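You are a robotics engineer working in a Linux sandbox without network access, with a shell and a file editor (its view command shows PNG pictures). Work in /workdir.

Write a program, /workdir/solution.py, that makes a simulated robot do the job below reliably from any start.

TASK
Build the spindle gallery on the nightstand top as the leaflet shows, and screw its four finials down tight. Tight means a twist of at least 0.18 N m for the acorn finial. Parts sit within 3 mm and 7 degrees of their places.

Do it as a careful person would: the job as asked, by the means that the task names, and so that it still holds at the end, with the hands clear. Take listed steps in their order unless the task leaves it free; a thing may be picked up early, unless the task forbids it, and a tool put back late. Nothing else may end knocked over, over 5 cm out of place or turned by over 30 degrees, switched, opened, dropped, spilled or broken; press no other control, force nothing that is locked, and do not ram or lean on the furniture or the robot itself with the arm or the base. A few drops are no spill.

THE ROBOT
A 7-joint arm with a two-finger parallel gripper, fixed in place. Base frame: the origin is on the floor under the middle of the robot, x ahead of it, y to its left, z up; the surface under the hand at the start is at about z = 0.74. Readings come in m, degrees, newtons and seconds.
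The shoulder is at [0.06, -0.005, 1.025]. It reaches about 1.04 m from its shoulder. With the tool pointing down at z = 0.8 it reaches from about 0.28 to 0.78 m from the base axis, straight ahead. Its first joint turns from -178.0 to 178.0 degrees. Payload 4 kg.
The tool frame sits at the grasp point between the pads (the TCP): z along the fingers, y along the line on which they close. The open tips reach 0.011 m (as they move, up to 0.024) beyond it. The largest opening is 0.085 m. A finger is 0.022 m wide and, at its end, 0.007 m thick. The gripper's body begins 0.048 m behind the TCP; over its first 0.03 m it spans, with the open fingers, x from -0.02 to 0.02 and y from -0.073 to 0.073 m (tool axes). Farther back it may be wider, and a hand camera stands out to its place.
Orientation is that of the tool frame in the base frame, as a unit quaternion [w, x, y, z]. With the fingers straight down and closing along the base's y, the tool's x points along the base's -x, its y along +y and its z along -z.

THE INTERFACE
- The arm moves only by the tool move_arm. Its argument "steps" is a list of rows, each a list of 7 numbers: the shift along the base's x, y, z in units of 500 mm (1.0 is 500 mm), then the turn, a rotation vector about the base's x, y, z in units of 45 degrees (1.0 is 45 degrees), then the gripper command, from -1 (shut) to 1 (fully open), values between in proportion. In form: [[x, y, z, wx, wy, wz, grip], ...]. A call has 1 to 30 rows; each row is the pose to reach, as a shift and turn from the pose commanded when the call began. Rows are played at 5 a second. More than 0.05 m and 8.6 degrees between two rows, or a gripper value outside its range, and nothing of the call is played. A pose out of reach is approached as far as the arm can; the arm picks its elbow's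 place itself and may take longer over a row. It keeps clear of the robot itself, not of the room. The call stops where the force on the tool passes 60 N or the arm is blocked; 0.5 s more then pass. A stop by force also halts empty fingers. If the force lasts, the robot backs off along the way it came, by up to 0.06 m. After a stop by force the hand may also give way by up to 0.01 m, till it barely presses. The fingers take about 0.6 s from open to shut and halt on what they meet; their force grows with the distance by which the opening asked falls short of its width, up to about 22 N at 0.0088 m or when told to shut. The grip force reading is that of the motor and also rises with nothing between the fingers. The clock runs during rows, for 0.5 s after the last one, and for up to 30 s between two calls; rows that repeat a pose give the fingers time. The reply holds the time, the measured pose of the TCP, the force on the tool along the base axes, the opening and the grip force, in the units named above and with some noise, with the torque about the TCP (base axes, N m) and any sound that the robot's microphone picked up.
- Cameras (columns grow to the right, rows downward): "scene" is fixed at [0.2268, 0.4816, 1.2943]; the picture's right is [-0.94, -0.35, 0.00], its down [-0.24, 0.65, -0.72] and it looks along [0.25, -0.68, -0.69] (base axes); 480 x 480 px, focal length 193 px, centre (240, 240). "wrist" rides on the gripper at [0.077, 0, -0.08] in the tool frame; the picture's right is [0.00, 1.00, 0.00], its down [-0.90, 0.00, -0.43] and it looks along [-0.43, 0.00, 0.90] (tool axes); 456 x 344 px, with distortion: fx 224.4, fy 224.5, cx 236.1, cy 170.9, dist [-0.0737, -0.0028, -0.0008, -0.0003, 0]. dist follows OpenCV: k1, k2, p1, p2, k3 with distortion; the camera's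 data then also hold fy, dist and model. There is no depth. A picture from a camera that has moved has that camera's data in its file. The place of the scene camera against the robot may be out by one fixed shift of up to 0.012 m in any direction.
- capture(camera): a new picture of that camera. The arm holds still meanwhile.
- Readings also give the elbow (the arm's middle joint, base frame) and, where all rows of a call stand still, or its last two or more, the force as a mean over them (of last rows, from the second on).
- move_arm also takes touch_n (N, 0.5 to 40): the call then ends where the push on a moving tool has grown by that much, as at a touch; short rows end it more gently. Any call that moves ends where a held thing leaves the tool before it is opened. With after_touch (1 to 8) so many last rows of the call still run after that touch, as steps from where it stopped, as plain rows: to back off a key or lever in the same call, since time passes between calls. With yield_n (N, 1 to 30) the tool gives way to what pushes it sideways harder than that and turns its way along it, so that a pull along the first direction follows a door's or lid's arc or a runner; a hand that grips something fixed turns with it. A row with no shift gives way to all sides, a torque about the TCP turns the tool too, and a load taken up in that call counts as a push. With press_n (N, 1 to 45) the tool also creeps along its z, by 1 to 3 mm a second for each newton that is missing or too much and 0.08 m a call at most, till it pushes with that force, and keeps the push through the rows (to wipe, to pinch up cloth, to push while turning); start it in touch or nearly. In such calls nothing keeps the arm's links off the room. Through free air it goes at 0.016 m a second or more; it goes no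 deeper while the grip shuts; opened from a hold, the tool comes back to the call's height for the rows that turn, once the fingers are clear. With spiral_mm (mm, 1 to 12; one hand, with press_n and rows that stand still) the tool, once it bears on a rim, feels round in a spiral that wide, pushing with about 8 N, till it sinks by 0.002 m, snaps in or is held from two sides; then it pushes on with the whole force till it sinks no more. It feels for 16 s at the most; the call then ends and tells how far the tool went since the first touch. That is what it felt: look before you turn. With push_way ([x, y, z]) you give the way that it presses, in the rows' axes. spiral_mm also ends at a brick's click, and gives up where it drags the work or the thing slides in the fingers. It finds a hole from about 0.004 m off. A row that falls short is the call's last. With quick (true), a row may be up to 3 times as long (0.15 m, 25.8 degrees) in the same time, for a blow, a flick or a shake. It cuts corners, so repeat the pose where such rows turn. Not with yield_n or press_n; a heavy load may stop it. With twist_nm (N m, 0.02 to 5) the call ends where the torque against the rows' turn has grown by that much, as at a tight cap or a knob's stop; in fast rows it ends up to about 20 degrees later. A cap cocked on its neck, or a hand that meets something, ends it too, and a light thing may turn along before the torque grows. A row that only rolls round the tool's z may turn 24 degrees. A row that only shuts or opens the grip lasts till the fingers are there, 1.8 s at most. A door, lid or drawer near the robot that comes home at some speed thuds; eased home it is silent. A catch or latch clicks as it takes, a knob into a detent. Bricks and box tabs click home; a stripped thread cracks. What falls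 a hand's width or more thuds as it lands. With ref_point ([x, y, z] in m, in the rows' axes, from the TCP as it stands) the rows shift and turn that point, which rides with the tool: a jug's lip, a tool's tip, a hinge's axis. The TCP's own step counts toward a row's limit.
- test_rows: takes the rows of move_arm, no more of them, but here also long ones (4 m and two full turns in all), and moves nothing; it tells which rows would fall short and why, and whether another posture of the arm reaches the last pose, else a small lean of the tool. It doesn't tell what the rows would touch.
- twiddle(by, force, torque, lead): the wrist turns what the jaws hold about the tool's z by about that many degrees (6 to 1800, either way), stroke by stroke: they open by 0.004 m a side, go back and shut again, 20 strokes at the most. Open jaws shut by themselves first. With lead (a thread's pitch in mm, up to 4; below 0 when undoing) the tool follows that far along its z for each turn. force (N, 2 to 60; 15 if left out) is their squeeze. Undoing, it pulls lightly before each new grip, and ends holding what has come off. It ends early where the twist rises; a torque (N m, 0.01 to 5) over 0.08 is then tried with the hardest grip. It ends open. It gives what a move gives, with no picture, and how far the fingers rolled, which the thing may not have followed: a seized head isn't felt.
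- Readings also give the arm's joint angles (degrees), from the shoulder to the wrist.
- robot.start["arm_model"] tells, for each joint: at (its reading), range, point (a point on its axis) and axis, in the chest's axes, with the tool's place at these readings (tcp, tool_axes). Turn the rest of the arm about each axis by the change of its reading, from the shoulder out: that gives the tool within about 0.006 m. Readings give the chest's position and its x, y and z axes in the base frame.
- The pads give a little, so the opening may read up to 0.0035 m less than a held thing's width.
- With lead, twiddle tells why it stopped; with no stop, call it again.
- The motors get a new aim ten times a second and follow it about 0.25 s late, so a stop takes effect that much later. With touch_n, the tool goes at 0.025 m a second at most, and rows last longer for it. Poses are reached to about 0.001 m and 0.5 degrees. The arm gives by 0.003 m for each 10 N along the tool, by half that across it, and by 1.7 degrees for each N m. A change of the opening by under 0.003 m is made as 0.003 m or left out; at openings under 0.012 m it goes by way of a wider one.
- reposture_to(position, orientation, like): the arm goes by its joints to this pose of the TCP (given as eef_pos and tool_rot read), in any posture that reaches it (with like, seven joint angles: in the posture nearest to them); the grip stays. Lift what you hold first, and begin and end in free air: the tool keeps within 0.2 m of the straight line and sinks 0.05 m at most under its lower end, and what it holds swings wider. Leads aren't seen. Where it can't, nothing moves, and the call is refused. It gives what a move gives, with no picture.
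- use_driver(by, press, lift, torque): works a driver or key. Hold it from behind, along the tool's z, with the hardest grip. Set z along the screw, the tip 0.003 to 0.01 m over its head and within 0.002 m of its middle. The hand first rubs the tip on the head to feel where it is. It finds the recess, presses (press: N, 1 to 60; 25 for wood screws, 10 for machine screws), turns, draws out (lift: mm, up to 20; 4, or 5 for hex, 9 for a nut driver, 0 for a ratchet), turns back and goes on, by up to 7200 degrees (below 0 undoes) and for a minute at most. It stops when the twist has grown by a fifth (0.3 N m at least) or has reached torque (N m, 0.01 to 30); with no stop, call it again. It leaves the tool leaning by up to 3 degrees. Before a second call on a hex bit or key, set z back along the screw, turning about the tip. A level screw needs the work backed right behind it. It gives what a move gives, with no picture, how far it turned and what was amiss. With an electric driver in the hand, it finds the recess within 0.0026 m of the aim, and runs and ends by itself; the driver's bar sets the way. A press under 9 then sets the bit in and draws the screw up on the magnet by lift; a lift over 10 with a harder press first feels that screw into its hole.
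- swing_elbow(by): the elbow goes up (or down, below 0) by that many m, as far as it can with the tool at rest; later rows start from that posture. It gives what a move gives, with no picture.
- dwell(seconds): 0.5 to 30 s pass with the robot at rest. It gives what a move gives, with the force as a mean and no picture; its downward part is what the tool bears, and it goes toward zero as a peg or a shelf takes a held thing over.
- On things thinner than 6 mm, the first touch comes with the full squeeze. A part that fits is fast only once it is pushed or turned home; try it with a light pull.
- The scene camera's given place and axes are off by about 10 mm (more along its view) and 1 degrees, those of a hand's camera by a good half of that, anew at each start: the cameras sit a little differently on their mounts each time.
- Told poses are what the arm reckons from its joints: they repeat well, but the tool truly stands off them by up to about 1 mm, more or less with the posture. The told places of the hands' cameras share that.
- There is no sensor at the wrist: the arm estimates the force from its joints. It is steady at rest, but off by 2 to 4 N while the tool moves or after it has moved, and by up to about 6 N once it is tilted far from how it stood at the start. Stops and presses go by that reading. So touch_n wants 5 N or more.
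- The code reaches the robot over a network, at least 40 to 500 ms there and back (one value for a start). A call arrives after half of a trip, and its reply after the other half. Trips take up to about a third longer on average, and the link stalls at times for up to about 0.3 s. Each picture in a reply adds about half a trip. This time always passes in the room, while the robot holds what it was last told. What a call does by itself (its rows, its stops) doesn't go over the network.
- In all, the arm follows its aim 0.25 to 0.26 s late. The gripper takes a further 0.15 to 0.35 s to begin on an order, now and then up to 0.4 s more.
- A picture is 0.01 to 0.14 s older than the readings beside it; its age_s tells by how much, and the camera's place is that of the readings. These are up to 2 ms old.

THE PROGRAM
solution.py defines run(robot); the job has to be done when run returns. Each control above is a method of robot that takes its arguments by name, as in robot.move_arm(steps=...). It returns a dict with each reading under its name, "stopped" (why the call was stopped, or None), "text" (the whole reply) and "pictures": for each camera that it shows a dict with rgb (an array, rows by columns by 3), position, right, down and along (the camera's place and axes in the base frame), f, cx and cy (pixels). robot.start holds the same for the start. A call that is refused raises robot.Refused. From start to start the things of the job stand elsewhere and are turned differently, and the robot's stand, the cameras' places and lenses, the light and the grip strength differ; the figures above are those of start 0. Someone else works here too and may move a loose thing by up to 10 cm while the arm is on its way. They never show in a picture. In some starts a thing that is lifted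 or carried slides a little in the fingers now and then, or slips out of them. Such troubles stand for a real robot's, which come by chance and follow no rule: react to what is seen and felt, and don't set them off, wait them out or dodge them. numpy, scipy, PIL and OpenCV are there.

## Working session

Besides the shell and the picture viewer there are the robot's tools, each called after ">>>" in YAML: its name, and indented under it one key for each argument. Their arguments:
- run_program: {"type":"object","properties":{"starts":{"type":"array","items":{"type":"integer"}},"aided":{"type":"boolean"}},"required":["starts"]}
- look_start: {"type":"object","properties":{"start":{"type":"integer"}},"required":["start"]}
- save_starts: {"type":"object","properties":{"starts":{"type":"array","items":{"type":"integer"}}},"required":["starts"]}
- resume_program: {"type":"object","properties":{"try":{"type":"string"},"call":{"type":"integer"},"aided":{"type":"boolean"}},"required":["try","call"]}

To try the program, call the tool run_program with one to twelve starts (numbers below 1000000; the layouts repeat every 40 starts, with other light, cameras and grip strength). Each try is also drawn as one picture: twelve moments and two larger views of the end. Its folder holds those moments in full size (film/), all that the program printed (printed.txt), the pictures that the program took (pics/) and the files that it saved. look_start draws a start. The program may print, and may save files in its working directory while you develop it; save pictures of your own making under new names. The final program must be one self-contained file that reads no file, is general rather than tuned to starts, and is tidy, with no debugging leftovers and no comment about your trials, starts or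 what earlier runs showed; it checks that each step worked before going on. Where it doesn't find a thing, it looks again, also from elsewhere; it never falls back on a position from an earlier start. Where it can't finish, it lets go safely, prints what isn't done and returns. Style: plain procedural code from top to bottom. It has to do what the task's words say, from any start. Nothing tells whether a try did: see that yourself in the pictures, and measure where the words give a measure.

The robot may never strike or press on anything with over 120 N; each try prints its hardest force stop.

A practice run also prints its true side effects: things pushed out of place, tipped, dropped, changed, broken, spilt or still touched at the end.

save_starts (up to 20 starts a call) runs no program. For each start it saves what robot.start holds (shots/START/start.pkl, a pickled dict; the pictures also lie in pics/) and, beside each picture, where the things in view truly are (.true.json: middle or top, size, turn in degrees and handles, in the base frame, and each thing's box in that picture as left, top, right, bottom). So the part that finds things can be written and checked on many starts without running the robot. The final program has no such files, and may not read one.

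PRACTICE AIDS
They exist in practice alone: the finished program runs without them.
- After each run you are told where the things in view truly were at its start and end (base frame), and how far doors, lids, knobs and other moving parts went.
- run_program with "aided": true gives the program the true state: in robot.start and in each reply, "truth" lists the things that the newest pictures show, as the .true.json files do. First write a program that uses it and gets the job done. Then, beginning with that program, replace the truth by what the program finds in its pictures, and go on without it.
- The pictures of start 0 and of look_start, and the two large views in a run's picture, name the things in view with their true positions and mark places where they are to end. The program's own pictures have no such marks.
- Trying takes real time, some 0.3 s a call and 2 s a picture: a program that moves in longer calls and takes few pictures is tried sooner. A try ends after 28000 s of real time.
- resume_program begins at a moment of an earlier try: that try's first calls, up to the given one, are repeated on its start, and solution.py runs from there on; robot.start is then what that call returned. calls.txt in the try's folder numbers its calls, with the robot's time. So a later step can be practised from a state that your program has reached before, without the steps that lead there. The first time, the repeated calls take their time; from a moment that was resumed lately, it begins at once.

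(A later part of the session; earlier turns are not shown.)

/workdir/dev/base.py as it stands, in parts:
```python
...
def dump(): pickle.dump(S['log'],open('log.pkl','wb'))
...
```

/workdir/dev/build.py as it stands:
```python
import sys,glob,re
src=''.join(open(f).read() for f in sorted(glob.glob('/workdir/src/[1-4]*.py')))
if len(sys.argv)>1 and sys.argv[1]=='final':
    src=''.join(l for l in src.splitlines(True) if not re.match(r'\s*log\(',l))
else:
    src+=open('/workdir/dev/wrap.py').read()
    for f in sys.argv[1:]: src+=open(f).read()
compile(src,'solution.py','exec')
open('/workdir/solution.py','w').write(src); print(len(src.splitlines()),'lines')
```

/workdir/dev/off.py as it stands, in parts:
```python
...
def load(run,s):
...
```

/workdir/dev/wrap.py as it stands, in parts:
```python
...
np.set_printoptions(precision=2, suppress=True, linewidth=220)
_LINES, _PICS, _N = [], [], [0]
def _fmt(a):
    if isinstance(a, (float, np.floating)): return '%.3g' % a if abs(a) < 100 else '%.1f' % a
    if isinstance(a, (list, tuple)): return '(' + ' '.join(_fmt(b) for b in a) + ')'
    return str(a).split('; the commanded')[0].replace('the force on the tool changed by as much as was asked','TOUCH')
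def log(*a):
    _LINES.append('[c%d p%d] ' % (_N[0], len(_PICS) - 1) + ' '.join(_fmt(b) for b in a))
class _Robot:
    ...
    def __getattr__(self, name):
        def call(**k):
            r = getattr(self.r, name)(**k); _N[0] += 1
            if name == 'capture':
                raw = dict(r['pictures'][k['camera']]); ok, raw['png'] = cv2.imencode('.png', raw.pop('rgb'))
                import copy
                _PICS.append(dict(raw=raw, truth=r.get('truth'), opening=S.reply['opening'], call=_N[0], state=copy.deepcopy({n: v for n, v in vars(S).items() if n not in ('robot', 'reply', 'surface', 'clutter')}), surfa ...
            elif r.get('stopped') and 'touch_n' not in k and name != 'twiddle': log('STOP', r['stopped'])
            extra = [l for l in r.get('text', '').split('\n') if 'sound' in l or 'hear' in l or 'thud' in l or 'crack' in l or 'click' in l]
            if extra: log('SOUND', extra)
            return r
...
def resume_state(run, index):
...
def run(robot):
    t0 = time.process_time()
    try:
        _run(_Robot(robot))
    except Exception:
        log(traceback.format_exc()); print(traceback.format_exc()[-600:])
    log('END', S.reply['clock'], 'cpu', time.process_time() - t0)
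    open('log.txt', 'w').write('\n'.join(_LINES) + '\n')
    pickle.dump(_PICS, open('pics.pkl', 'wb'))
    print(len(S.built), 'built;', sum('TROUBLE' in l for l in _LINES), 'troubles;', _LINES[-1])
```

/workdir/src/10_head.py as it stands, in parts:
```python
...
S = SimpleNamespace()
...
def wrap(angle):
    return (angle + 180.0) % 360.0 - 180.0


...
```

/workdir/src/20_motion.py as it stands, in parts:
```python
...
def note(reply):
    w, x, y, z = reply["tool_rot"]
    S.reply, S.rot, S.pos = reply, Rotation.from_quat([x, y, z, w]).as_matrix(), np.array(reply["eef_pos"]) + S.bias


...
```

>>> run_program:
  starts: [18,3,38,31,20,24]
  aided: true

```text
start 18: the program ran to its end; ended at 2355 s after 959 calls; force stops 0; side effects: none; picture: runs/031_start18/film.png
truly, at the start (base frame, m): nightstand top middle [0.405, 0.475, 0.787], turned -58.0 degrees; corner post middle [0.6, 0.122, 0.765], turned 85.0 degrees; corner post middle [0.638, 0.066, 0.765], turned 48.0 degrees; corner post middle [0.566, 0.172, 0.765], turned 151.0 degrees; corner post middle [0.674, 0.348, 0.765], turned -80.0 degrees; turned spindle middle [0.088, 0.612, 0.783], turned -45.0 degrees; turned spindle middle [0.12, 0.58, 0.783], turned -45.0 degrees; turned spindle middle [0.152, 0.548, 0.783], turned -45.0 degrees; turned spindle middle [0.12, 0.644, 0.783], turned -45.0 degrees; turned spindle middle [0.152, 0.612, 0.783], turned -45.0 degrees; turned spindle middle [0.184, 0.58, 0.783], turned -45.0 degrees; turned spindle middle [0.152, 0.675, 0.783], turned -45.0 degrees; turned spindle middle [0.184, 0.644, 0.783], turned -45.0 degrees; turned spindle middle [0.215, 0.612, 0.783], turned -45.0 degrees; long rail middle [0.267, 0.397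, 0.748], turned -45.0 degrees; short rail middle [0.518, 0.261, 0.748], turned 65.0 degrees
truly, at the end (base frame, m): nightstand top middle [0.399, 0.468, 0.787], turned -55.0 degrees; corner post middle [0.419, 0.316, 0.783], turned -29.0 degrees; corner post middle [0.536, 0.4, 0.783], turned 26.0 degrees; corner post middle [0.38, 0.62, 0.783], turned -150.0 degrees; corner post middle [0.262, 0.536, 0.783], turned 52.0 degrees; turned spindle middle [0.458, 0.51, 0.783], turned -60.0 degrees; turned spindle middle [0.406, 0.583, 0.783], turned -50.0 degrees; turned spindle middle [0.325, 0.581, 0.769], turned -58.0 degrees; turned spindle middle [0.432, 0.547, 0.783], turned -60.0 degrees; turned spindle middle [0.288, 0.555, 0.782], turned -67.0 degrees; long rail middle [0.458, 0.51, 0.816], turned 125.0 degrees; short rail middle [0.322, 0.578, 0.816], turned 35.0 degrees; short rail middle [0.478, 0.358, 0.816], turned 35.0 degrees; acorn finial middle [0.38, 0.62, 0.839], turned -64.0 degrees; acorn finial middle [0.799, 0.149, 0.755], turned 8.0 degrees; acorn finial middle [0.739, 0.221, 0.755], turned -45.0 degrees
Trouble: a post is not in its place.
Trouble: a spindle slipped out of the fingers.
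Trouble: a long rail is not in its place.
Trouble: no grip suits a long rail.
Trouble: no grip suits a long rail.
Trouble: no grip suits a long rail.
Trouble: a long rail is not where it was.
Trouble: a finial slipped out of the fingers.
18 built; 11 troubles; [c959 p197] END 2355.2 cpu 182.8

start 3: the program ran to its end; ended at 1999 s after 836 calls; force stops 0; side effects: none; picture: runs/031_start3/film.png
truly, at the start (base frame, m): nightstand top middle [0.295, 0.553, 0.787], turned -42.0 degrees; corner post middle [0.422, 0.262, 0.765], turned 44.0 degrees; corner post middle [0.594, 0.457, 0.765], turned 145.0 degrees; corner post middle [0.511, 0.186, 0.765], turned 25.0 degrees; corner post middle [0.385, 0.313, 0.765], turned -179.0 degrees; turned spindle middle [0.017, 0.682, 0.783], turned -45.0 degrees; turned spindle middle [0.049, 0.651, 0.783], turned -45.0 degrees; turned spindle middle [0.081, 0.619, 0.783], turned -45.0 degrees; turned spindle middle [0.049, 0.714, 0.783], turned -45.0 degrees; turned spindle middle [0.081, 0.682, 0.783], turned -45.0 degrees; turned spindle middle [0.113, 0.651, 0.783], turned -45.0 degrees; turned spindle middle [0.081, 0.746, 0.783], turned -45.0 degrees; turned spindle middle [0.113, 0.714, 0.783], turned -45.0 degrees; turned spindle middle [0.145, 0.682, 0.783], turned -45.0 degrees; long rail middle [0.22, 0.433, 0.748], turned -45.0 degrees; short rail middle [0.498, 0.568, 0.748], turned 118.0 degrees
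truly, at the end (base frame, m): nightstand top middle [0.292, 0.54, 0.787], turned -38.0 degrees; corner post middle [0.228, 0.68, 0.783], turned 103.0 degrees; corner post middle [0.14, 0.565, 0.783], turned -176.0 degrees; turned spindle middle [0.371, 0.57, 0.783], turned -32.0 degrees; turned spindle middle [0.264, 0.652, 0.783], turned -33.0 degrees; turned spindle middle [0.199, 0.642, 0.783], turned -52.0 degrees; turned spindle middle [0.336, 0.597, 0.783], turned -43.0 degrees; turned spindle middle [0.3, 0.625, 0.783], turned -42.0 degrees; turned spindle middle [0.17, 0.603, 0.783], turned -52.0 degrees; turned spindle middle [0.407, 0.543, 0.783], turned -32.0 degrees; long rail middle [0.336, 0.597, 0.816], turned -37.0 degrees; short rail middle [0.399, 0.458, 0.816], turned 53.0 degrees; short rail middle [0.184, 0.623, 0.816], turned 53.0 degrees; acorn finial middle [0.228, 0.679, 0.839], turned 119.0 degrees; acorn finial middle [0.443, 0.515, 0.84], turned -63.0 degrees; acorn finial middle [0.664, 0.166, 0.755], turned -13.0 degrees
Trouble: a spindle is not in its place.
Trouble: the grip missed a spindle.
Trouble: a long rail slipped out of the fingers.
Trouble: a finial is not in its place.
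18 built; 6 troubles; [c836 p156] END 1998.6 cpu 77.4

start 38: the program ran to its end; ended at 1961 s after 849 calls; force stops 0; side effects: none; picture: runs/031_start38/film.png
truly, at the start (base frame, m): nightstand top middle [0.479, 0.226, 0.787], turned -92.0 degrees; corner post middle [0.692, -0.201, 0.765], turned 63.0 degrees; corner post middle [0.533, -0.11, 0.765], turned 153.0 degrees; corner post middle [0.281, -0.03, 0.765], turned 127.0 degrees; corner post middle [0.45, -0.112, 0.765], turned 83.0 degrees; turned spindle middle [0.345, 0.52, 0.783], turned -90.0 degrees; turned spindle middle [0.345, 0.475, 0.783], turned -90.0 degrees; turned spindle middle [0.345, 0.43, 0.783], turned -90.0 degrees; turned spindle middle [0.39, 0.52, 0.783], turned -90.0 degrees; turned spindle middle [0.39, 0.475, 0.783], turned -90.0 degrees; turned spindle middle [0.39, 0.43, 0.783], turned -90.0 degrees; turned spindle middle [0.435, 0.52, 0.783], turned -90.0 degrees; turned spindle middle [0.435, 0.475, 0.783], turned -90.0 degrees; turned spindle middle [0.435, 0.43, 0.783], turned -90.0 degrees; long rail middle [0.33, 0.24, 0.748], turned -85.0 degrees; short rail middle [0.4, 0.003, 0.748], turned -26.0 degrees
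truly, at the end (base frame, m): nightstand top middle [0.48, 0.225, 0.787], turned -92.0 degrees; corner post middle [0.403, 0.093, 0.783], turned -67.0 degrees; corner post middle [0.413, 0.363, 0.783], turned -62.0 degrees; turned spindle middle [0.462, 0.361, 0.783], turned -101.0 degrees; turned spindle middle [0.51, 0.359, 0.783], turned -108.0 degrees; long rail middle [0.552, 0.222, 0.816], turned -93.0 degrees; short rail middle [0.486, 0.36, 0.816], turned -2.0 degrees; short rail middle [0.474, 0.09, 0.816], turned -2.0 degrees; acorn finial middle [0.6, -0.257, 0.755], turned 133.0 degrees; acorn finial middle [0.558, 0.357, 0.839], turned -164.0 degrees; acorn finial middle [0.546, 0.087, 0.839], turned 24.0 degrees; acorn finial middle [0.6, 0.277, 0.753], turned -167.0 degrees; leaflet middle [0.754, 0.09, 0.873], turned -85.0 degrees
Trouble: a post is not in its place.
Trouble: a post slipped out of the fingers.
Trouble: a spindle is not in its place.
Trouble: a long rail is not in its place.
Trouble: a long rail is not where it was.
Trouble: a short rail slipped out of the fingers.
Trouble: a finial is not in its place.
18 built; 12 troubles; [c849 p168] END 1960.7 cpu 74.8

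start 31: the program ran to its end; ended at 1426 s after 791 calls; force stops 0; side effects: none; picture: runs/031_start31/film.png
truly, at the start (base frame, m): nightstand top middle [0.496, 0.17, 0.787], turned -87.0 degrees; corner post middle [0.572, -0.09, 0.765], turned -172.0 degrees; corner post middle [0.535, -0.135, 0.765], turned -57.0 degrees; corner post middle [0.519, -0.332, 0.765], turned -79.0 degrees; corner post middle [0.299, -0.057, 0.765], turned 137.0 degrees; turned spindle middle [0.345, 0.47, 0.783], turned -90.0 degrees; turned spindle middle [0.345, 0.425, 0.783], turned -90.0 degrees; turned spindle middle [0.345, 0.38, 0.783], turned -90.0 degrees; turned spindle middle [0.39, 0.47, 0.783], turned -90.0 degrees; turned spindle middle [0.39, 0.425, 0.783], turned -90.0 degrees; turned spindle middle [0.39, 0.38, 0.783], turned -90.0 degrees; turned spindle middle [0.435, 0.47, 0.783], turned -90.0 degrees; turned spindle middle [0.435, 0.425, 0.783], turned -90.0 degrees; turned spindle middle [0.435, 0.38, 0.783], turned -90.0 degrees; long rail middle [0.334, 0.158, 0.748], turned -93.0 degrees; short rail middle [0.421, -0.07, 0.748], turned 8.0 degrees
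truly, at the end (base frame, m): nightstand top middle [0.495, 0.17, 0.787], turned -87.0 degrees; corner post middle [0.416, 0.301, 0.783], turned -81.0 degrees; corner post middle [0.576, 0.04, 0.783], turned -75.0 degrees; corner post middle [0.431, 0.031, 0.783], turned -177.0 degrees; corner post middle [0.559, 0.309, 0.783], turned 97.0 degrees; turned spindle middle [0.511, 0.307, 0.783], turned -106.0 degrees; turned spindle middle [0.568, 0.174, 0.783], turned -96.0 degrees; turned spindle middle [0.562, 0.264, 0.783], turned -86.0 degrees; turned spindle middle [0.527, 0.037, 0.783], turned -121.0 degrees; turned spindle middle [0.573, 0.085, 0.783], turned -86.0 degrees; turned spindle middle [0.565, 0.219, 0.783], turned 27.0 degrees; turned spindle middle [0.48, 0.034, 0.783], turned -133.0 degrees; turned spindle middle [0.463, 0.304, 0.783], turned -106.0 degrees; turned spindle middle [0.57, 0.129, 0.783], turned -82.0 degrees; long rail middle [0.545, -0.3, 0.748], turned 180.0 degrees; short rail middle [0.421, -0.07, 0.748], turned 8.0 degrees
Trouble: a post is not in its place.
Trouble: a post slipped out of the fingers.
Trouble: a spindle slipped out of the fingers.
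Trouble: a spindle slipped out of the fingers.
Trouble: a spindle slipped out of the fingers.
Trouble: a long rail slipped out of the fingers.
Trouble: the arm was stopped on its way.
Trouble: the arm was stopped on its way.
Trouble: the arm was stopped on its way.
Trouble: the arm was stopped on its way.
Trouble: the arm was stopped on its way.
Trouble: the arm was stopped on its way.
Trouble: the arm was stopped on its way.
Trouble: the arm was stopped on its way.
Stopped: a long rail could not be put in its place.
Not done: the long rail at (0.0, 0.072) on the top.
Not done: the short rail at (-0.135, 0.0) on the top.
Not done: the short rail at (0.135, 0.0) on the top.
Not done: the finial at (-0.135, 0.072) on the top.
Not done: the finial at (0.135, 0.072) on the top.
13 built; 19 troubles; [c791 p175] END 1426.4 cpu 78.9

start 20: the program ran to its end; ended at 4139 s after 2046 calls; force stops 0; side effects: none; picture: runs/031_start20/film.png
truly, at the start (base frame, m): nightstand top middle [0.482, 0.125, 0.787], turned -80.0 degrees; corner post middle [0.535, -0.138, 0.765], turned 9.0 degrees; corner post middle [0.408, -0.332, 0.765], turned -92.0 degrees; corner post middle [0.354, -0.253, 0.765], turned 149.0 degrees; corner post middle [0.294, -0.209, 0.765], turned -172.0 degrees; turned spindle middle [0.345, 0.42, 0.783], turned -90.0 degrees; turned spindle middle [0.345, 0.375, 0.783], turned -90.0 degrees; turned spindle middle [0.345, 0.33, 0.783], turned -90.0 degrees; turned spindle middle [0.39, 0.42, 0.783], turned -90.0 degrees; turned spindle middle [0.39, 0.375, 0.783], turned -90.0 degrees; turned spindle middle [0.39, 0.33, 0.783], turned -90.0 degrees; turned spindle middle [0.435, 0.42, 0.783], turned -90.0 degrees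; turned spindle middle [0.435, 0.375, 0.783], turned -90.0 degrees; turned spindle middle [0.435, 0.33, 0.783], turned -90.0 degrees; long rail middle [0.321, 0.095, 0.748], turned -97.0 degrees; short rail middle [0.382, -0.106, 0.748], turned 0.0 degrees
truly, at the end (base frame, m): nightstand top middle [0.483, 0.127, 0.787], turned -80.0 degrees; corner post middle [0.39, 0.249, 0.783], turned 161.0 degrees; corner post middle [0.577, 0.006, 0.783], turned -87.0 degrees; corner post middle [0.434, -0.017, 0.783], turned 169.0 degrees; corner post middle [0.532, 0.273, 0.783], turned -91.0 degrees; turned spindle middle [0.569, 0.05, 0.783], turned -180.0 degrees; turned spindle middle [0.547, 0.184, 0.783], turned -90.0 degrees; turned spindle middle [0.482, -0.01, 0.783], turned -7.0 degrees; turned spindle middle [0.562, 0.095, 0.783], turned -90.0 degrees; turned spindle middle [0.539, 0.228, 0.783], turned -71.0 degrees; turned spindle middle [0.529, -0.002, 0.783], turned -140.0 degrees; turned spindle middle [0.484, 0.264, 0.783], turned -101.0 degrees; turned spindle middle [0.554, 0.139, 0.783], turned -71.0 degrees; long rail middle [0.554, 0.139, 0.816], turned -80.0 degrees; short rail middle [0.434, -0.056, 0.751], turned 9.0 degrees; short rail middle [0.461, 0.26, 0.816], turned 10.0 degrees
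Trouble: a post slipped out of the fingers.
Trouble: a post slipped out of the fingers.
Trouble: a spindle is not in its place.
Trouble: a long rail slipped out of the fingers.
Trouble: a short rail slipped out of the fingers.
Trouble: the grip missed a short rail.
Trouble: the grip missed a short rail.
Trouble: the grip missed a short rail.
Trouble: the grip missed a short rail.
Trouble: the grip missed a short rail.
Trouble: a short rail is not where it seemed to be.
Trouble: a short rail is not where it seemed to be.
Trouble: no short rail is to be found.
Trouble: no short rail is to be found.
Trouble: no short rail is to be found.
Trouble: no short rail is to be found.
Trouble: no short rail is to be found.
Trouble: no short rail is to be found.
Trouble: no short rail is to be found.
Trouble: no short rail is to be found.
Stopped: a short rail could not be put in its place.
Not done: the short rail at (0.135, 0.0) on the top.
Not done: the finial at (-0.135, 0.072) on the top.
Not done: the finial at (0.135, 0.072) on the top.
15 built; 24 troubles; [c2046 p759] END 4138.4 cpu 314.7

start 24: the program ran to its end; ended at 2501 s after 1113 calls; force stops 0; side effects: none; picture: runs/031_start24/film.png
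truly, at the start (base frame, m): nightstand top middle [0.406, 0.481, 0.787], turned -67.0 degrees; corner post middle [0.784, 0.273, 0.765], turned -101.0 degrees; corner post middle [0.522, 0.291, 0.765], turned 83.0 degrees; corner post middle [0.714, 0.463, 0.765], turned 46.0 degrees; corner post middle [0.372, 0.25, 0.765], turned 164.0 degrees; turned spindle middle [0.088, 0.612, 0.783], turned -45.0 degrees; turned spindle middle [0.12, 0.58, 0.783], turned -45.0 degrees; turned spindle middle [0.152, 0.548, 0.783], turned -45.0 degrees; turned spindle middle [0.12, 0.644, 0.783], turned -45.0 degrees; turned spindle middle [0.152, 0.612, 0.783], turned -45.0 degrees; turned spindle middle [0.184, 0.58, 0.783], turned -45.0 degrees; turned spindle middle [0.152, 0.675, 0.783], turned -45.0 degrees; turned spindle middle [0.184, 0.644, 0.783], turned -45.0 degrees; turned spindle middle [0.215, 0.612, 0.783], turned -45.0 degrees; long rail middle [0.094, 0.539, 0.748], turned 133.0 degrees; short rail middle [0.563, 0.2, 0.748], turned 41.0 degrees
truly, at the end (base frame, m): nightstand top middle [0.406, 0.449, 0.787], turned -67.0 degrees; corner post middle [0.286, 0.545, 0.783], turned 84.0 degrees; corner post middle [0.525, 0.354, 0.783], turned -24.0 degrees; corner post middle [0.393, 0.297, 0.783], turned 109.0 degrees; corner post middle [0.419, 0.602, 0.783], turned -170.0 degrees; turned spindle middle [0.472, 0.478, 0.783], turned -61.0 degrees; turned spindle middle [0.454, 0.519, 0.783], turned -61.0 degrees; turned spindle middle [0.437, 0.561, 0.783], turned -121.0 degrees; turned spindle middle [0.375, 0.583, 0.783], turned -62.0 degrees; turned spindle middle [0.49, 0.437, 0.783], turned -71.0 degrees; turned spindle middle [0.331,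 0.565, 0.783], turned -71.0 degrees; turned spindle middle [0.508, 0.395, 0.783], turned -61.0 degrees; long rail middle [0.472, 0.478, 0.816], turned 113.0 degrees; short rail middle [0.353, 0.574, 0.816], turned 23.0 degrees; short rail middle [0.459, 0.326, 0.816], turned 24.0 degrees; acorn finial middle [0.67, 0.202, 0.755], turned -127.0 degrees
Trouble: a post is not in its place.
Trouble: a post slipped out of the fingers.
Trouble: a post slipped out of the fingers.
Trouble: a post is not in its place.
Trouble: a spindle is not in its place.
Trouble: a spindle slipped out of the fingers.
Trouble: a long rail slipped out of the fingers.
Trouble: something is in the way at a long rail.
Trouble: a short rail slipped out of the fingers.
Trouble: a short rail slipped out of the fingers.
Trouble: a finial slipped out of the fingers.
18 built; 19 troubles; [c1113 p264] END 2501.0 cpu 111.9
```

```bash
cd /workdir && grep -E "INJECT|LOST|TROUBLE|truth|inspect|ground|put down|blocked|found .*stray|STEP .(long|short)|STOP|stopped" runs/031_start18/log.txt | grep -vE "height|probe|seated|twiddle" | cut -c1-150 | sed -n '1,70p'
```

```text
[c81 p22] INJECT post 1
[c81 p22] LOST post [525.32 363.05 925.23] 0 170.6
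[c81 p22] TROUBLE in put_in a post slipped out of the fingers
[c86 p22] TROUBLE a post is not in its place
[c106 p32] found post [558.18 218.83 750.86] 0.718 lying stray
[c106 p32] truth post [558. 218. 750.] 109.0 90
[c161 p41] inspect post [557.38 218.03 750.86] 19.2 0.793 lying 3
[c166 p41] ground [-0.13  0.18 -0.21] stopped in row 10: TOUCH (2 -1.3 3.6)
[c176 p41] put down post None [-0.55  0.58  0.55] [ 0.52 17.85  0.77 61.4  60.    0.  ] 0.0314 stopped in row 11: TOUCH
[c221 p46] INJECT spindle 4
[c221 p46] LOST spindle [291.49 586.08 925.19] 0 464.6
[c221 p46] TROUBLE in put_in a spindle slipped out of the fingers
[c221 p46] TROUBLE a spindle slipped out of the fingers
[c245 p56] found spindle [240.48 593.33 746.56] 0.596 lying stray
[c245 p56] truth post [417. 322. 783.] -32 180
[c245 p56] truth spindle [240. 593. 747.] -42 90
[c462 p82] inspect spindle [240.48 593.33 746.56] 48 0.737 lying 3
[c469 p82] ground [-0.14  0.16  0.3 ] stopped in row 13: TOUCH (3 0.6 0.9)
[c476 p82] put down spindle None [-0.45 -0.07  0.59] [  0.53  19.27   0.76 -61.24  15.     0.  ] 0.0206 stopped in row 11: TOUCH
[c507 p88] inspect spindle [553.68 175.33 746.56] -132.0 0.803 lying 3
[c514 p88] ground [ 0.35 -0.25 -0.1 ] stopped in row 9: TOUCH (0.9 -1.4 4.3)
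[c532 p89] put down spindle (-0.045 -0.045) [0.5  1.   0.82] [  0.55  82.51   0.8  -62.51  60.     0.  ] 0.0155 stopped in row 19: TOUCH
[c561 p92] STEP (long rail (0 0.072) 0 0.068) 1161.0
[c574 p94] INJECT long rail 13
[c574 p94] LOST long rail [408.68 566.33 889.94] 0 1182.9
[c574 p94] TROUBLE in put_in a long rail slipped out of the fingers
[c583 p94] TROUBLE a long rail is not in its place
[c603 p104] found long rail [427.68 531.13 758.06] 0.468  stray
[c603 p104] truth post [417. 322. 783.] -32 180
[c603 p104] truth spindle [334. 590. 776.] -65 59
[c603 p104] truth spindle [492. 479. 784.] -63 10
[c603 p104] truth spindle [306. 572. 784.] -72 16
[c603 p104] truth spindle [518. 440. 784.] -32 10
[c603 p104] truth long rail [428. 529. 766.] -55 0
[c610 p107] inspect long rail [433.68 524.33 758.06] -235.1 0.44  3
[c610 p107] TROUBLE no grip suits a long rail
[c630 p117] found long rail [427.68 531.13 758.06] 0.465  stray
[c630 p117] truth post [417. 322. 783.] -32 180
[c630 p117] truth spindle [334. 590. 776.] -65 59
[c630 p117] truth spindle [492. 479. 784.] -63 10
[c630 p117] truth spindle [306. 572. 784.] -72 16
[c630 p117] truth spindle [518. 440. 784.] -32 10
[c630 p117] truth long rail [428. 529. 766.] -55 0
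[c637 p120] inspect long rail [433.68 524.33 758.06] -235.1 0.456  3
[c637 p120] TROUBLE no grip suits a long rail
[c657 p130] found long rail [426.98 531.13 758.06] 0.452  stray
[c657 p130] truth post [417. 322. 783.] -32 180
[c657 p130] truth spindle [334. 590. 776.] -65 59
[c657 p130] truth spindle [492. 479. 784.] -63 10
[c657 p130] truth spindle [306. 572. 784.] -72 16
[c657 p130] truth spindle [518. 440. 784.] -32 10
[c657 p130] truth long rail [428. 529. 766.] -55 0
[c664 p133] inspect long rail [432.98 525.13 758.06] -235.2 0.441  3
[c664 p133] TROUBLE no grip suits a long rail
[c684 p143] found long rail [427.78 530.83 758.06] 0.466  stray
[c684 p143] truth post [417. 322. 783.] -32 180
[c684 p143] truth spindle [334. 590. 776.] -65 59
[c684 p143] truth spindle [492. 479. 784.] -63 10
[c684 p143] truth spindle [306. 572. 784.] -72 16
[c684 p143] truth spindle [518. 440. 784.] -32 10
[c684 p143] truth long rail [428. 529. 766.] -55 0
[c691 p146] inspect long rail [432.98 524.83 758.06] -235.2 0.444  3
[c702 p147] put down long rail None [0.25 0.34 1.67] [  0.67   7.26   0.77 -32.46  -0.     0.  ] 0.0432 stopped in row 10: TOUCH
[c706 p148] TROUBLE a long rail is not where it was
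[c727 p158] truth post [417. 322. 783.] -32 180
[c727 p158] truth spindle [334. 590. 775.] -65 61
[c727 p158] truth spindle [496. 479. 784.] -70 13
[c727 p158] truth spindle [306. 572. 784.] -72 17
[c727 p158] truth spindle [538. 458. 759.] -44 121
[c766 p161] STEP (short rail (-0.135 0) 90 0.068) 1632.1
```

```bash
cd /workdir && grep -A22 "STEP .long" runs/031_start31/log.txt | cut -c1-330
```

```text
[c638 p139] STEP (long rail (0 0.072) 0 0.068) 1199.3
[c640 p140] sight long rail 0.844 0.239 [-1.24 -2.49] -0.481
[c647 p140] gripped long rail 0.0268 0 0 0.036 0.0221 [ 0.31  0.15 -0.31] [ 0.34 36.83  0.77 50.22 -0.    0.  ] 1212.7
[c648 p141] in hand [ 0.74 -0.02 -0.  ] [-50.16  -0.    26.18]
[c651 p141] INJECT long rail 13
[c651 p141] LOST long rail [335.86 206.71 841.42] 0 1217.6
[c651 p141] TROUBLE a long rail slipped out of the fingers
[c671 p151] leaflet 0.862
[c671 p151] found long rail [333.73 160.47 740.05] 0.647  
[c671 p151] truth spindle [565. 219. 783.] 27 180
[c671 p151] survey {'post': 0, 'spindle': 0, 'long rail': 0, 'short rail': 0, 'finial': 0}
[c673 p152] sight long rail 0.816 0.222 [-1.47 -3.41] -0.657
[c680 p152] gripped long rail 0.0271 0 0 0.036 0.0221 [0.15 0.43 0.06] [ 0.34 36.94  0.77 50.28 -0.    0.  ] 1264.1
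[c681 p153] in hand [ 0.97 -0.05 -0.  ] [-50.43  -0.    26.56]
[c684 p153] travel stopped None [-92.04  -9.94  34.04] (-2.9 82.8 -118.3 93.5 -100.1 -117.4 175.4) (out of reach, approached as far as the arm can: row 8 (row 8: joint 6, 7 at its end (1 is at the shoulder); short by 0.031 m and 1.0 degrees))
[c684 p153] unwind (-2.9 82.8 -118.3 93.5 -100.1 -117.4 175.4) [ 0.46 31.38  0.92 58.94  0.    0.16]
[c686 p153] travel stopped None [-93.34  -9.54  53.94] (-2.6 80.2 -118.7 92.3 -101.8 -117.9 174.9) (out of reach, approached as far as the arm can: row 1 (row 1: joint 6, 7 at its end (1 is at the shoulder); short by 0.03 m and 1.0 degrees))
[c686 p153] unwind (-2.6 80.2 -118.7 92.3 -101.8 -117.9 174.9) [ 0.46 31.51  0.94 58.33  0.08 -0.41]
[c688 p153] travel stopped None [-93.44  -8.54  72.34] (-3 77.6 -118.5 90.6 -103.8 -117.3 175.5) (out of reach, approached as far as the arm can: row 1 (row 1: joint 6, 7 at its end (1 is at the shoulder); short by 0.032 m and 1.0 degrees))
[c688 p153] TROUBLE in put_in the arm was stopped on its way
[c688 p153] TROUBLE the arm was stopped on its way
[c689 p153] travel stopped None [ 221.66 -252.65  -90.7 ] (-2.8 75.6 -118.9 89.4 -105.0 -117.8 175.3) (out of reach, approached as far as the arm can: row 1 (row 1: joint 6, 7 at its end (1 is at the shoulder); short by 0.01 m and 0.0 degrees))
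[c689 p153] unwind (-2.8 75.6 -118.9 89.4 -105.0 -117.8 175.3) [ 0.46 31.77  0.98 57.58  0.41 -0.89]
```

```bash
cd /workdir && head -5 runs/031_start31/calls.txt | cut -c1-300; sed -n '640,690p' runs/031_start31/calls.txt | cut -c1-160 | head -8; grep -h "unwind\|unwound" runs/0[23]*/log.txt | cut -c1-120 | head -30; python3 - <<'EOF'
import pickle
d=pickle.load(open('/workdir/shots/0/start.pkl','rb')) if __import__('os').path.exists('/workdir/shots/0/start.pkl') else None
print(d['arm_model'] if d else None)
EOF
```

```text
1 4.2 s move_arm
2 7.6 s move_arm
3 7.8 s capture
4 10.3 s move_arm
5 10.4 s capture
640 1204.1 s capture
641 1205.4 s move_arm
642 1206.3 s move_arm
643 1207.1 s move_arm
644 1208.0 s move_arm
645 1210.4 s move_arm
646 1211.2 s move_arm
647 1212.7 s move_arm
[c0 p-1] unwind (121.0 -48.1 78.3 94 47 96.1 138.0) [   0.4    -6.83    1.04 -173.4     0.11    0.  ]
[c2 p-1] unwound (-5 26.3 3.6 58.7 -1.6 95 1.3) [ 0.5  -6.77  1.12  0.01 -0.    0.  ]
[c0 p-1] unwind (121.0 -48.1 78.3 94 47 96.1 138.0) [   0.4    -6.83    1.04 -173.4     0.11    0.  ]
[c2 p-1] unwound (-5 26.3 3.6 58.7 -1.6 95 1.3) [ 0.5  -6.77  1.12  0.01 -0.    0.  ]
[c40 p18] unwind (27.8 3.3 -73.2 106.3 4 60.8 -2.9) [ 0.36 99.38  1.05 -0.09 11.99 -0.14]
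[c41 p18] unwound (70.4 33 -58.6 62 27.9 98.3 -23.8) [ 0.48 99.41  1.12 -3.08 -0.08  0.09]
[c495 p78] unwind (27.9 3.8 -73.8 106.1 4.6 61.1 -3.6) [ 0.36 99.58  1.05 -0.11 11.76 -0.05]
[c496 p78] unwound (70.6 33.1 -58.7 62 28 98.3 -24.5) [ 0.48 99.59  1.12 -3.76 -0.08  0.09]
[c520 p87] unwind (-9.1 4.2 -74.1 106.0 4.9 61.1 -3.7) [ 0.36 62.55  1.05  0.11 11.74  0.05]
[c522 p87] unwound (64.7 26.3 4.2 58.6 -1.9 95.2 1.3) [ 0.5  62.61  1.12 -0.19 -0.16 -0.04]
[c649 p109] unwind (32.9 2 -65.4 106.4 2.4 60.8 -1.4) [ 0.36 97.74  1.05 -0.12 11.96 -0.21]
[c650 p109] unwound (69 32.5 -57.4 62.2 26.9 97.7 -21.6) [ 0.48 97.83  1.12 -1.67  0.18  0.31]
[c668 p118] unwind (-4 3.1 -68 106.1 3.6 61.1 -2.8) [ 0.36 62.56  1.05 -0.2  11.75 -0.06]
[c670 p118] unwound (64.2 26.3 3.3 58.7 -1.4 95.1 1.1) [ 0.5  62.6   1.12 -0.08 -0.1   0.06]
[c38 p17] unwind (-4.2 3.4 -73.3 106.2 4.4 61.1 -3.4) [ 0.36 67.08  1.05 -0.18 11.71 -0.21]
[c40 p17] unwound (65.4 26.5 -2.8 58.4 1.1 95.2 -0.6) [ 0.5  67.14  1.12  0.02  0.06  0.1 ]
[c179 p41] unwind (-4.8 2.7 -72.6 106.4 3.1 60.9 -1.9) [ 0.36 66.91  1.05 -0.11 11.88  0.07]
[c181 p41] unwound (65.5 26.5 -2.4 58.4 1.1 95.2 -0.8) [ 0.5  66.96  1.12 -0.21 -0.16 -0.03]
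[c205 p53] unwind (30.2 14.1 -87.4 109.2 29 40.9 -25.5) [  0.46 105.01   1.07   0.05  31.87   0.03]
[c206 p53] unwound (75.9 32.9 -59.3 62.4 28.3 98.3 -46.7) [  0.48 105.11   1.12 -25.66   0.1   -0.23]
[c208 p54] unwind (8.8 7.9 -77.2 109.1 15.8 37.9 -13.5) [ 0.46 79.96  1.07 -0.18 31.85  0.15]
[c210 p54] unwound (80.9 26.4 1.9 58.5 -0.9 95.2 0.6) [ 0.5  80.07  1.12 -0.29 -0.09  0.07]
[c460 p95] unwind (-9.4 3.3 -77.9 106.7 4 60.4 -2.7) [ 0.36 66.99  1.05 -0.09 12.18 -0.04]
[c462 p95] unwound (65.5 26.6 -2.3 58.2 0.9 95.4 -0.7) [ 0.5  67.08  1.12 -0.18 -0.19  0.13]
[c486 p107] unwind (29.6 15.1 -89 109.5 30.9 41.3 -27.5) [  0.46 105.02   1.07  -0.12  32.02   0.17]
[c487 p107] unwound (75.8 33.3 -60 62.1 28.9 98.6 -48.7) [  0.48 105.1    1.12 -27.28   0.11  -0.23]
[c489 p108] unwind (6.2 9.2 -81 109.4 18.5 38.3 -16.2) [ 0.46 79.97  1.07 -0.49 31.89  0.4 ]
[c491 p108] unwound (80.8 26.4 1.9 58.4 -1.1 95.3 0.9) [ 0.5  80.07  1.12 -0.05 -0.1   0.24]
[c525 p125] unwind (-5.3 3.1 -74 106.4 4.1 60.8 -3.2) [ 0.36 67.    1.05 -0.29 11.93 -0.19]
[c527 p125] unwound (65.1 26.7 -3.3 58.2 1.4 95.4 -1) [ 0.5  67.1   1.12 -0.2  -0.35  0.09]
{'at': [-0.38, 12.02, 17.38, 83.12, -3.59, 85.35, -162.31], 'range': [[-175.0, 175.0], [-126.0, 126.0], [-175.0, 175.0], [2.0, 145.0], [-175.0, 175.0], [-117.0, 117.0], [-175.0, 175.0]], 'point': [[0.06, 0.0, -0.1284], [0.06, -0.0054, 0.0], [0.1037, -0.012, 0.2058], [0.1494, -0.0063, 0.4111], [0.3493, -0.0633, 0.3941], [0.4499, -0.0952, 0.3856], [0.4501, -0.0951, 0.2181]], 'axis': [[0.0, 0.0, 1.0], [0.0066, 1.0, 0.0], [-0.2082, 0.0014, -0.9781], [0.2985, 0.9524, -0.0622], [-0.9496, 0.3029, 0.0801], [0.3039, 0.9527, 0.0002], [-0.001, 0.0001, 1.0]], 'slides': [False, False, False, False, False, False, False], 'tcp': [0.4503, -0.0951, 0.0761], 'tool_axes':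 [[-1.0, 0.0001, -0.001], [0.0001, 1.0, -0.0001], [0.001, -0.0001, -1.0]]}
```

```bash
cd /workdir && for s in 24 38 3; do echo == $s; grep -E "INJECT|LOST|TROUBLE|truth|inspect|put down|blocked|found .*stray|STOP|travel stopped" runs/031_start$s/log.txt | grep -vE "height|probe|seated|twiddle| 180$" | cut -c1-110; done
```

```text
== 24
[c76 p22] INJECT post 1
[c76 p22] LOST post [479.29 409.01 925.25] 0 161.1
[c76 p22] TROUBLE in put_in a post slipped out of the fingers
[c81 p22] TROUBLE a post is not in its place
[c101 p32] found post [495.12 377.11 783.03] 0.572  stray
[c101 p32] truth post [496. 376. 783.] 18 0
[c108 p35] inspect post [495.12 375.91 783.03] 83.3 0.714  3
[c122 p36] put down post None [ 0.15  0.01 -0.07] [ 0.54 32.54  0.78  0.8  -0.    0.  ] 0.0353 stopped in row 
[c164 p41] INJECT post 2
[c164 p41] LOST post [602.99 450.24 925.52] 0 324.8
[c164 p41] TROUBLE in put_in a post slipped out of the fingers
[c164 p41] TROUBLE a post slipped out of the fingers
[c226 p56] INJECT post 3
[c226 p56] LOST post [692.35 455.38 925.18] 0 441.2
[c226 p56] TROUBLE in put_in a post slipped out of the fingers
[c226 p56] TROUBLE a post slipped out of the fingers
[c259 p68] STOP stopped in row 5: the held thing left the tool
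[c259 p68] LOST post [397.3  356.43 910.83] 0 503.9
[c259 p68] TROUBLE in put_in a post slipped out of the fingers
[c265 p68] TROUBLE a post is not in its place
[c285 p78] found post [408.82 358.21 783.03] 0.602  stray
[c285 p78] truth post [409. 358. 783.] -100.0 0
[c292 p81] inspect post [408.02 358.21 783.03] 83.3 0.747  3
[c303 p82] put down post None [ 0.2   0.04 -2.49] [ 0.44 35.17  0.79 -1.83 -0.    0.  ] 0.014 stopped in row 1
[c352 p87] INJECT spindle 4
[c352 p87] LOST spindle [436.73 590.47 840.91] 0 678.4
[c352 p87] TROUBLE in put_in a spindle slipped out of the fingers
[c357 p87] TROUBLE a spindle is not in its place
[c381 p97] truth spindle [431. 596. 765.] -58 90
[c415 p113] found spindle [430.12 596.41 764.53] 0.665 lying stray
[c415 p113] truth spindle [431. 596. 765.] -58 90
[c422 p116] inspect spindle [431.32 596.41 764.53] 31.8 0.785 lying 3
[c436 p117] put down spindle (-0.045 -0.045) [-0.65  1.12 -1.02] [ 0.54 78.53  0.8  61.47 60.    0.  ] 0.0112 
[c505 p125] INJECT spindle 6
[c505 p125] LOST spindle [182.7  579.09 867.18] 0 980.0
[c505 p125] TROUBLE a spindle slipped out of the fingers
[c529 p135] truth spindle [170. 604. 765.] 25 90
[c563 p151] found spindle [170.12 601.71 764.53] 0.438 lying stray
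[c563 p151] truth spindle [170. 604. 765.] 25 90
[c716 p172] inspect spindle [170.12 603.71 764.53] -244.5 0.434 lying 3
[c744 p173] put down spindle (-0.045 -0.045) [-0.14  0.99  1.68] [ 0.54 78.57  0.8  61.43 60.    0.  ] 0.0155 
[c778 p178] INJECT long rail 13
[c778 p178] LOST long rail [135.73 507.57 925.65] 0 1502.6
[c778 p178] TROUBLE in put_in a long rail slipped out of the fingers
[c778 p178] TROUBLE a long rail slipped out of the fingers
[c803 p189] blocked [-0.34  0.02 13.62] stopped in row 8: TOUCH (-1.9 -2.3 0.8) {'worth': np.float64(0.0033312
[c804 p189] TROUBLE something is in the way at a long rail
[c873 p205] INJECT short rail 14
[c873 p205] LOST short rail [521.95 374.74 924.92] 0 1673.9
[c873 p205] TROUBLE in put_in a short rail slipped out of the fingers
[c873 p205] TROUBLE a short rail slipped out of the fingers
[c940 p222] INJECT short rail 15
[c940 p222] LOST short rail [746.9  200.08 841.64] 0 1809.6
[c940 p222] TROUBLE a short rail slipped out of the fingers
[c1034 p248] INJECT finial 16
[c1034 p248] LOST finial [484.96 306.59 925.03] 0 1994.8
[c1034 p248] TROUBLE in put_in a finial slipped out of the fingers
[c1034 p248] TROUBLE a finial slipped out of the fingers
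== 38
[c76 p22] INJECT post 1
[c76 p22] LOST post [500.78   0.51 924.81] 0 157.7
[c76 p22] TROUBLE in put_in a post slipped out of the fingers
[c81 p22] TROUBLE a post is not in its place
[c141 p37] INJECT post 2
[c141 p37] LOST post [ 534.87 -110.67  860.35] 0 272.9
[c141 p37] TROUBLE a post slipped out of the fingers
[c235 p55] INJECT spindle 4
[c235 p55] LOST spindle [554.48 313.57 841.18] 0 450.9
[c235 p55] TROUBLE in put_in a spindle slipped out of the fingers
[c240 p55] TROUBLE a spindle is not in its place
[c264 p65] found spindle [522.93 337.76 764.54] 0.508 lying stray
[c264 p65] truth spindle [522. 337. 765.] 109.0 90
[c271 p68] inspect spindle [522.93 336.96 764.54] 17.8 0.873 lying 3
[c282 p68] put down spindle None [ 0.46  0.62 -0.84] [  0.39 -18.43   0.77  36.23  -0.     0.  ] 0.0492 stoppe
[c483 p95] inspect spindle [ 430.93 -123.44  746.54] 17.8 0.769 lying 3
[c507 p96] put down spindle (-0.045 -0.045) [ 0.73 -0.22  0.7 ] [  0.5  58.4   0.8 -58.4  50.    0. ] 0.0172 s
[c547 p101] INJECT long rail 13
[c547 p101] LOST long rail [534.38 299.4  890.29] 0 1028.2
[c547 p101] TROUBLE in put_in a long rail slipped out of the fingers
[c556 p101] TROUBLE a long rail is not in its place
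[c576 p111] found long rail [488.93 258.76 758.04] 0.506  stray
[c576 p111] truth long rail [488. 257. 766.] -91 0
[c583 p114] inspect long rail [489.73 265.96 758.04] 89.3 0.573  3
[c598 p115] put down long rail None [ 0.06 -0.44 -0.1 ] [  0.43 -28.96   0.77 -31.77  -0.     0.  ] 0.0329 sto
[c602 p116] TROUBLE a long rail is not where it was
[c704 p136] INJECT short rail 15
[c704 p136] LOST short rail [ 373.7  -266.38  925.27] 0 1329.7
[c704 p136] TROUBLE in put_in a short rail slipped out of the fingers
[c704 p136] TROUBLE a short rail slipped out of the fingers
[c772 p152] INJECT finial 16
[c772 p152] LOST finial [553.39 239.2  924.89] 0 1454.3
[c772 p152] TROUBLE in put_in a finial slipped out of the fingers
[c777 p152] TROUBLE a finial is not in its place
[c797 p162] found finial [601.03 275.36 753.04] 0.533 lying stray
== 3
[c175 p32] INJECT spindle 4
[c175 p32] LOST spindle [274.51 667.98 869.5 ] 0 362.5
[c175 p32] TROUBLE in put_in a spindle slipped out of the fingers
[c180 p32] TROUBLE a spindle is not in its place
[c204 p42] found spindle [338.84 784.02 746.54] 0.45 lying stray
[c204 p42] truth spindle [338. 783. 747.] -116.0 90
[c430 p69] inspect spindle [338.84 784.02 746.54] -206.4 0.702 lying 3
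[c446 p69] put down spindle None [0.21 0.01 0.4 ] [   0.46   43.1     0.76 -129.47   30.     -0.  ] 0.00845 st
[c455 p72] inspect spindle [395.84 304.32 746.54] -176.4 0.699 lying 3
[c464 p72] TROUBLE the grip missed a spindle
[c484 p82] truth spindle [365. 256. 747.] -21 90
[c518 p98] found spindle [367.14 257.22 746.54] 0.453 lying stray
[c518 p98] truth spindle [365. 256. 747.] -21 90
[c525 p101] inspect spindle [366.34 257.22 746.54] 70.6 0.616 lying 3
[c552 p102] put down spindle (-0.045 -0.045) [0.23 0.44 2.36] [  0.61  89.7    0.8  -59.7   50.     0.  ] 0.01
[c588 p107] INJECT long rail 13
[c588 p107] LOST long rail [185.17 468.33 841.81] 0 1162.1
[c588 p107] TROUBLE a long rail slipped out of the fingers
[c782 p143] INJECT finial 17
[c782 p143] LOST finial [389.92 516.37 890.38] 0 1724.4
[c782 p143] TROUBLE in put_in a finial slipped out of the fingers
[c787 p143] TROUBLE a finial is not in its place
[c807 p153] found finial [390.14 516.52 770.04] 0.546  stray
```

```bash
cd /workdir && grep -h "arm stays" runs/0[23]*/printed.txt | cut -c1-250 | sort | uniq -c | sort -rn | head; grep -c unwind runs/03[01]*/log.txt; grep -h -A1 "unwind" runs/03[01]*/log.txt | grep -E "unw" | cut -c1-110 | awk 'NR%1==0' | head -24; sed -n '/p141\]/,$p' runs/031_start31/log.txt | grep -E "unw|stopped" | cut -c1-120 | tail -5
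```

```text
      6 The arm stays as it is: it found no way there; nothing moved
runs/030_start41/log.txt:0
runs/030_start58/log.txt:0
runs/030_start60/log.txt:1
runs/030_start9/log.txt:0
runs/031_start18/log.txt:0
runs/031_start20/log.txt:0
runs/031_start24/log.txt:0
runs/031_start3/log.txt:0
runs/031_start31/log.txt:16
runs/031_start38/log.txt:0
[c0 p-1] unwind (122.5 -44.9 79.5 91.5 44.6 96.3 139.0) [   0.4    -4.81    1.06 -175.19   -0.23    0.23]
[c2 p-1] unwound (-3.5 26.3 2.2 58.8 -0.7 94.9 0.6) [ 0.5  -4.79  1.12 -0.14  0.01 -0.34]
[c684 p153] unwind (-2.9 82.8 -118.3 93.5 -100.1 -117.4 175.4) [ 0.46 31.38  0.92 58.94  0.    0.16]
[c686 p153] unwind (-2.6 80.2 -118.7 92.3 -101.8 -117.9 174.9) [ 0.46 31.51  0.94 58.33  0.08 -0.41]
[c689 p153] unwind (-2.8 75.6 -118.9 89.4 -105.0 -117.8 175.3) [ 0.46 31.77  0.98 57.58  0.41 -0.89]
[c691 p153] unwind (-2.9 72.7 -118.7 87.8 -107.3 -117.6 175.4) [ 0.45 32.01  1.   56.69  0.5  -0.97]
[c694 p153] unwind (-2.8 68.9 -118.7 85.3 -109.6 -117.9 175.2) [ 0.45 32.43  1.03 55.31  0.6  -1.53]
[c696 p153] unwind (-3.2 66.2 -118.5 84.1 -111.4 -117.5 175.3) [ 0.45 32.65  1.05 54.62  1.11 -2.16]
[c741 p165] unwind (-8.3 82.9 -116.7 72.4 -89.1 -117.4 175.3) [ 0.55 18.61  0.92 42.31  0.12  0.2 ]
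[c743 p165] unwind (-8.3 80 -116.0 71.4 -91.5 -117.4 175.2) [ 0.55 18.75  0.95 42.18  0.24 -0.27]
[c746 p165] unwind (-8 76 -115.3 69.3 -94.7 -117.8 175.4) [ 0.55 19.12  0.98 41.81  0.53 -0.45]
[c748 p165] unwind (-7.9 73.3 -114.5 67.4 -96.9 -117.9 175.6) [ 0.55 19.25  1.   41.17  0.59 -0.35]
[c751 p165] unwind (-7.8 69.2 -112.7 65.4 -100.0 -117.6 175.3) [ 0.54 19.52  1.03 39.82  0.97 -1.08]
[c753 p165] unwind (-8 66.5 -112.0 64.2 -102.0 -117.4 175.4) [ 0.54 19.69  1.05 39.25  1.57 -1.41]
[c776 p175] unwind (1.5 80.8 -119.7 84 -96.8 -117.5 175.4) [ 0.5  33.76  0.95 51.47  2.77 -0.21]
[c778 p175] unwind (1.6 78.5 -120.2 82.4 -98.5 -118.1 175.2) [ 0.5  33.77  0.97 50.88  2.93 -0.19]
[c781 p175] unwind (1.4 73.8 -119.6 79.8 -101.7 -117.9 175.2) [ 0.5  33.93  1.01 49.84  3.28 -0.63]
[c783 p175] unwind (1.3 71.3 -119.3 78.9 -103.3 -117.7 175.2) [ 0.49 34.16  1.02 49.47  3.57 -1.34]
[c783 p175] travel stopped None [ 242.59 -215.33  -45.54] (1.3 71.3 -119.3 78.9 -103.3 -117.7 175.2) (out of reach, appr
[c783 p175] unwind (1.3 71.3 -119.3 78.9 -103.3 -117.7 175.2) [ 0.49 34.16  1.02 49.47  3.57 -1.34]
[c785 p175] travel stopped None [ 240.29 -214.93  -27.44] (1.4 68.7 -118.7 76.7 -105.1 -117.8 175.6) (out of reach, appr
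[c785 p175] TROUBLE the arm was stopped on its way
[c788 p175] put down long rail None [-1.12 -0.43  0.59] [  0.61 -29.36   0.77  29.36  -0.     0.  ] 0.0543 stopped in ro
```

```bash
cd /workdir && python3 - <<'EOF'
s=open('dev/wrap.py').read()
s=s.replace("            extra = [l for l","""            if 'joint angles' in r: _JOINTS.append((_N[0], name, r['joint angles'], r.get('elbow'), r['eef_pos']))
            extra = [l for l""").replace("_LINES, _PICS, _N = [], [], [0]","_LINES, _PICS, _N, _JOINTS = [], [], [0], []").replace("    pickle.dump(_PICS,","    open('joints.txt', 'w').write('\\n'.join(_fmt(j) for j in _JOINTS))\n    pickle.dump(_PICS,")
open('dev/wrap.py','w').write(s)
EOF
cat > dev/r1.py <<'EOF'

resume_state('031_start31', 152)
STEPS = STEPS[:14]
def unwind():
    log('before', S.reply['joint angles'], S.reply['elbow'])
    note(S.robot.swing_elbow(by=0.4)); S.aim, S.aim_rot = S.pos, S.rot
    log('swung', S.reply['joint angles'], S.reply['elbow'], S.reply['text'][:300])
def recover(*a): raise RuntimeError
EOF
python3 dev/build.py dev/r1.py
```

```text
1573 lines
```

>>> resume_program:
  try: "031_start31"
  call: 671

```text
start 31: the program ran to its end; ended at 1266 s after 15 calls; force stops 0; side effects: gal back is still touched; picture: runs/032_start31/film.png
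truly, at the start (base frame, m): nightstand top middle [0.496, 0.17, 0.787], turned -87.0 degrees; corner post middle [0.572, -0.09, 0.765], turned -172.0 degrees; corner post middle [0.535, -0.135, 0.765], turned -57.0 degrees; corner post middle [0.519, -0.332, 0.765], turned -79.0 degrees; corner post middle [0.299, -0.057, 0.765], turned 137.0 degrees; turned spindle middle [0.345, 0.47, 0.783], turned -90.0 degrees; turned spindle middle [0.345, 0.425, 0.783], turned -90.0 degrees; turned spindle middle [0.345, 0.38, 0.783], turned -90.0 degrees; turned spindle middle [0.39, 0.47, 0.783], turned -90.0 degrees; turned spindle middle [0.39, 0.425, 0.783], turned -90.0 degrees; turned spindle middle [0.39, 0.38, 0.783], turned -90.0 degrees; turned spindle middle [0.435, 0.47, 0.783], turned -90.0 degrees; turned spindle middle [0.435, 0.425, 0.783], turned -90.0 degrees; turned spindle middle [0.435, 0.38, 0.783], turned -90.0 degrees; long rail middle [0.334, 0.158, 0.748], turned -93.0 degrees; short rail middle [0.421, -0.07, 0.748], turned 8.0 degrees
truly, at the end (base frame, m): nightstand top middle [0.495, 0.17, 0.787], turned -87.0 degrees; corner post middle [0.416, 0.301, 0.783], turned -81.0 degrees; corner post middle [0.576, 0.04, 0.783], turned -75.0 degrees; corner post middle [0.431, 0.031, 0.783], turned -177.0 degrees; corner post middle [0.559, 0.309, 0.783], turned 97.0 degrees; turned spindle middle [0.511, 0.307, 0.783], turned -106.0 degrees; turned spindle middle [0.568, 0.174, 0.783], turned -96.0 degrees; turned spindle middle [0.562, 0.264, 0.783], turned -86.0 degrees; turned spindle middle [0.573, 0.085, 0.783], turned -86.0 degrees; turned spindle middle [0.565, 0.219, 0.783], turned 27.0 degrees; turned spindle middle [0.48, 0.034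, 0.783], turned -133.0 degrees; turned spindle middle [0.463, 0.304, 0.783], turned -106.0 degrees; turned spindle middle [0.57, 0.129, 0.783], turned -82.0 degrees; long rail middle [0.453, 0.191, 0.907], turned -89.0 degrees; short rail middle [0.421, -0.07, 0.748], turned 8.0 degrees; short rail middle [0.349, -0.121, 0.748], turned 0.0 degrees
Trouble: the arm was stopped on its way.
Traceback (most recent call last):
  File "solution.py", line 1558, in run
    _run(_Robot(robot))
    ~~~~^^^^^^^^^^^^^^^
  File "solution.py", line 1506, in run
    complete(step)
    ~~~~~~~~^^^^^^
  File "solution.py", line 1469, in complete
    recover(step, attempt % 2 == 0)
    ~~~~~~~^^^^^^^^^^^^^^^^^^^^^^^^
  File "solution.py", line 1573, in recover
    def recover(*a): raise RuntimeError
                     ^^^^^^^^^^^^^^^^^^
RuntimeError

13 built; 2 troubles; [c15 p2] END 1266.1 cpu 0.237
```

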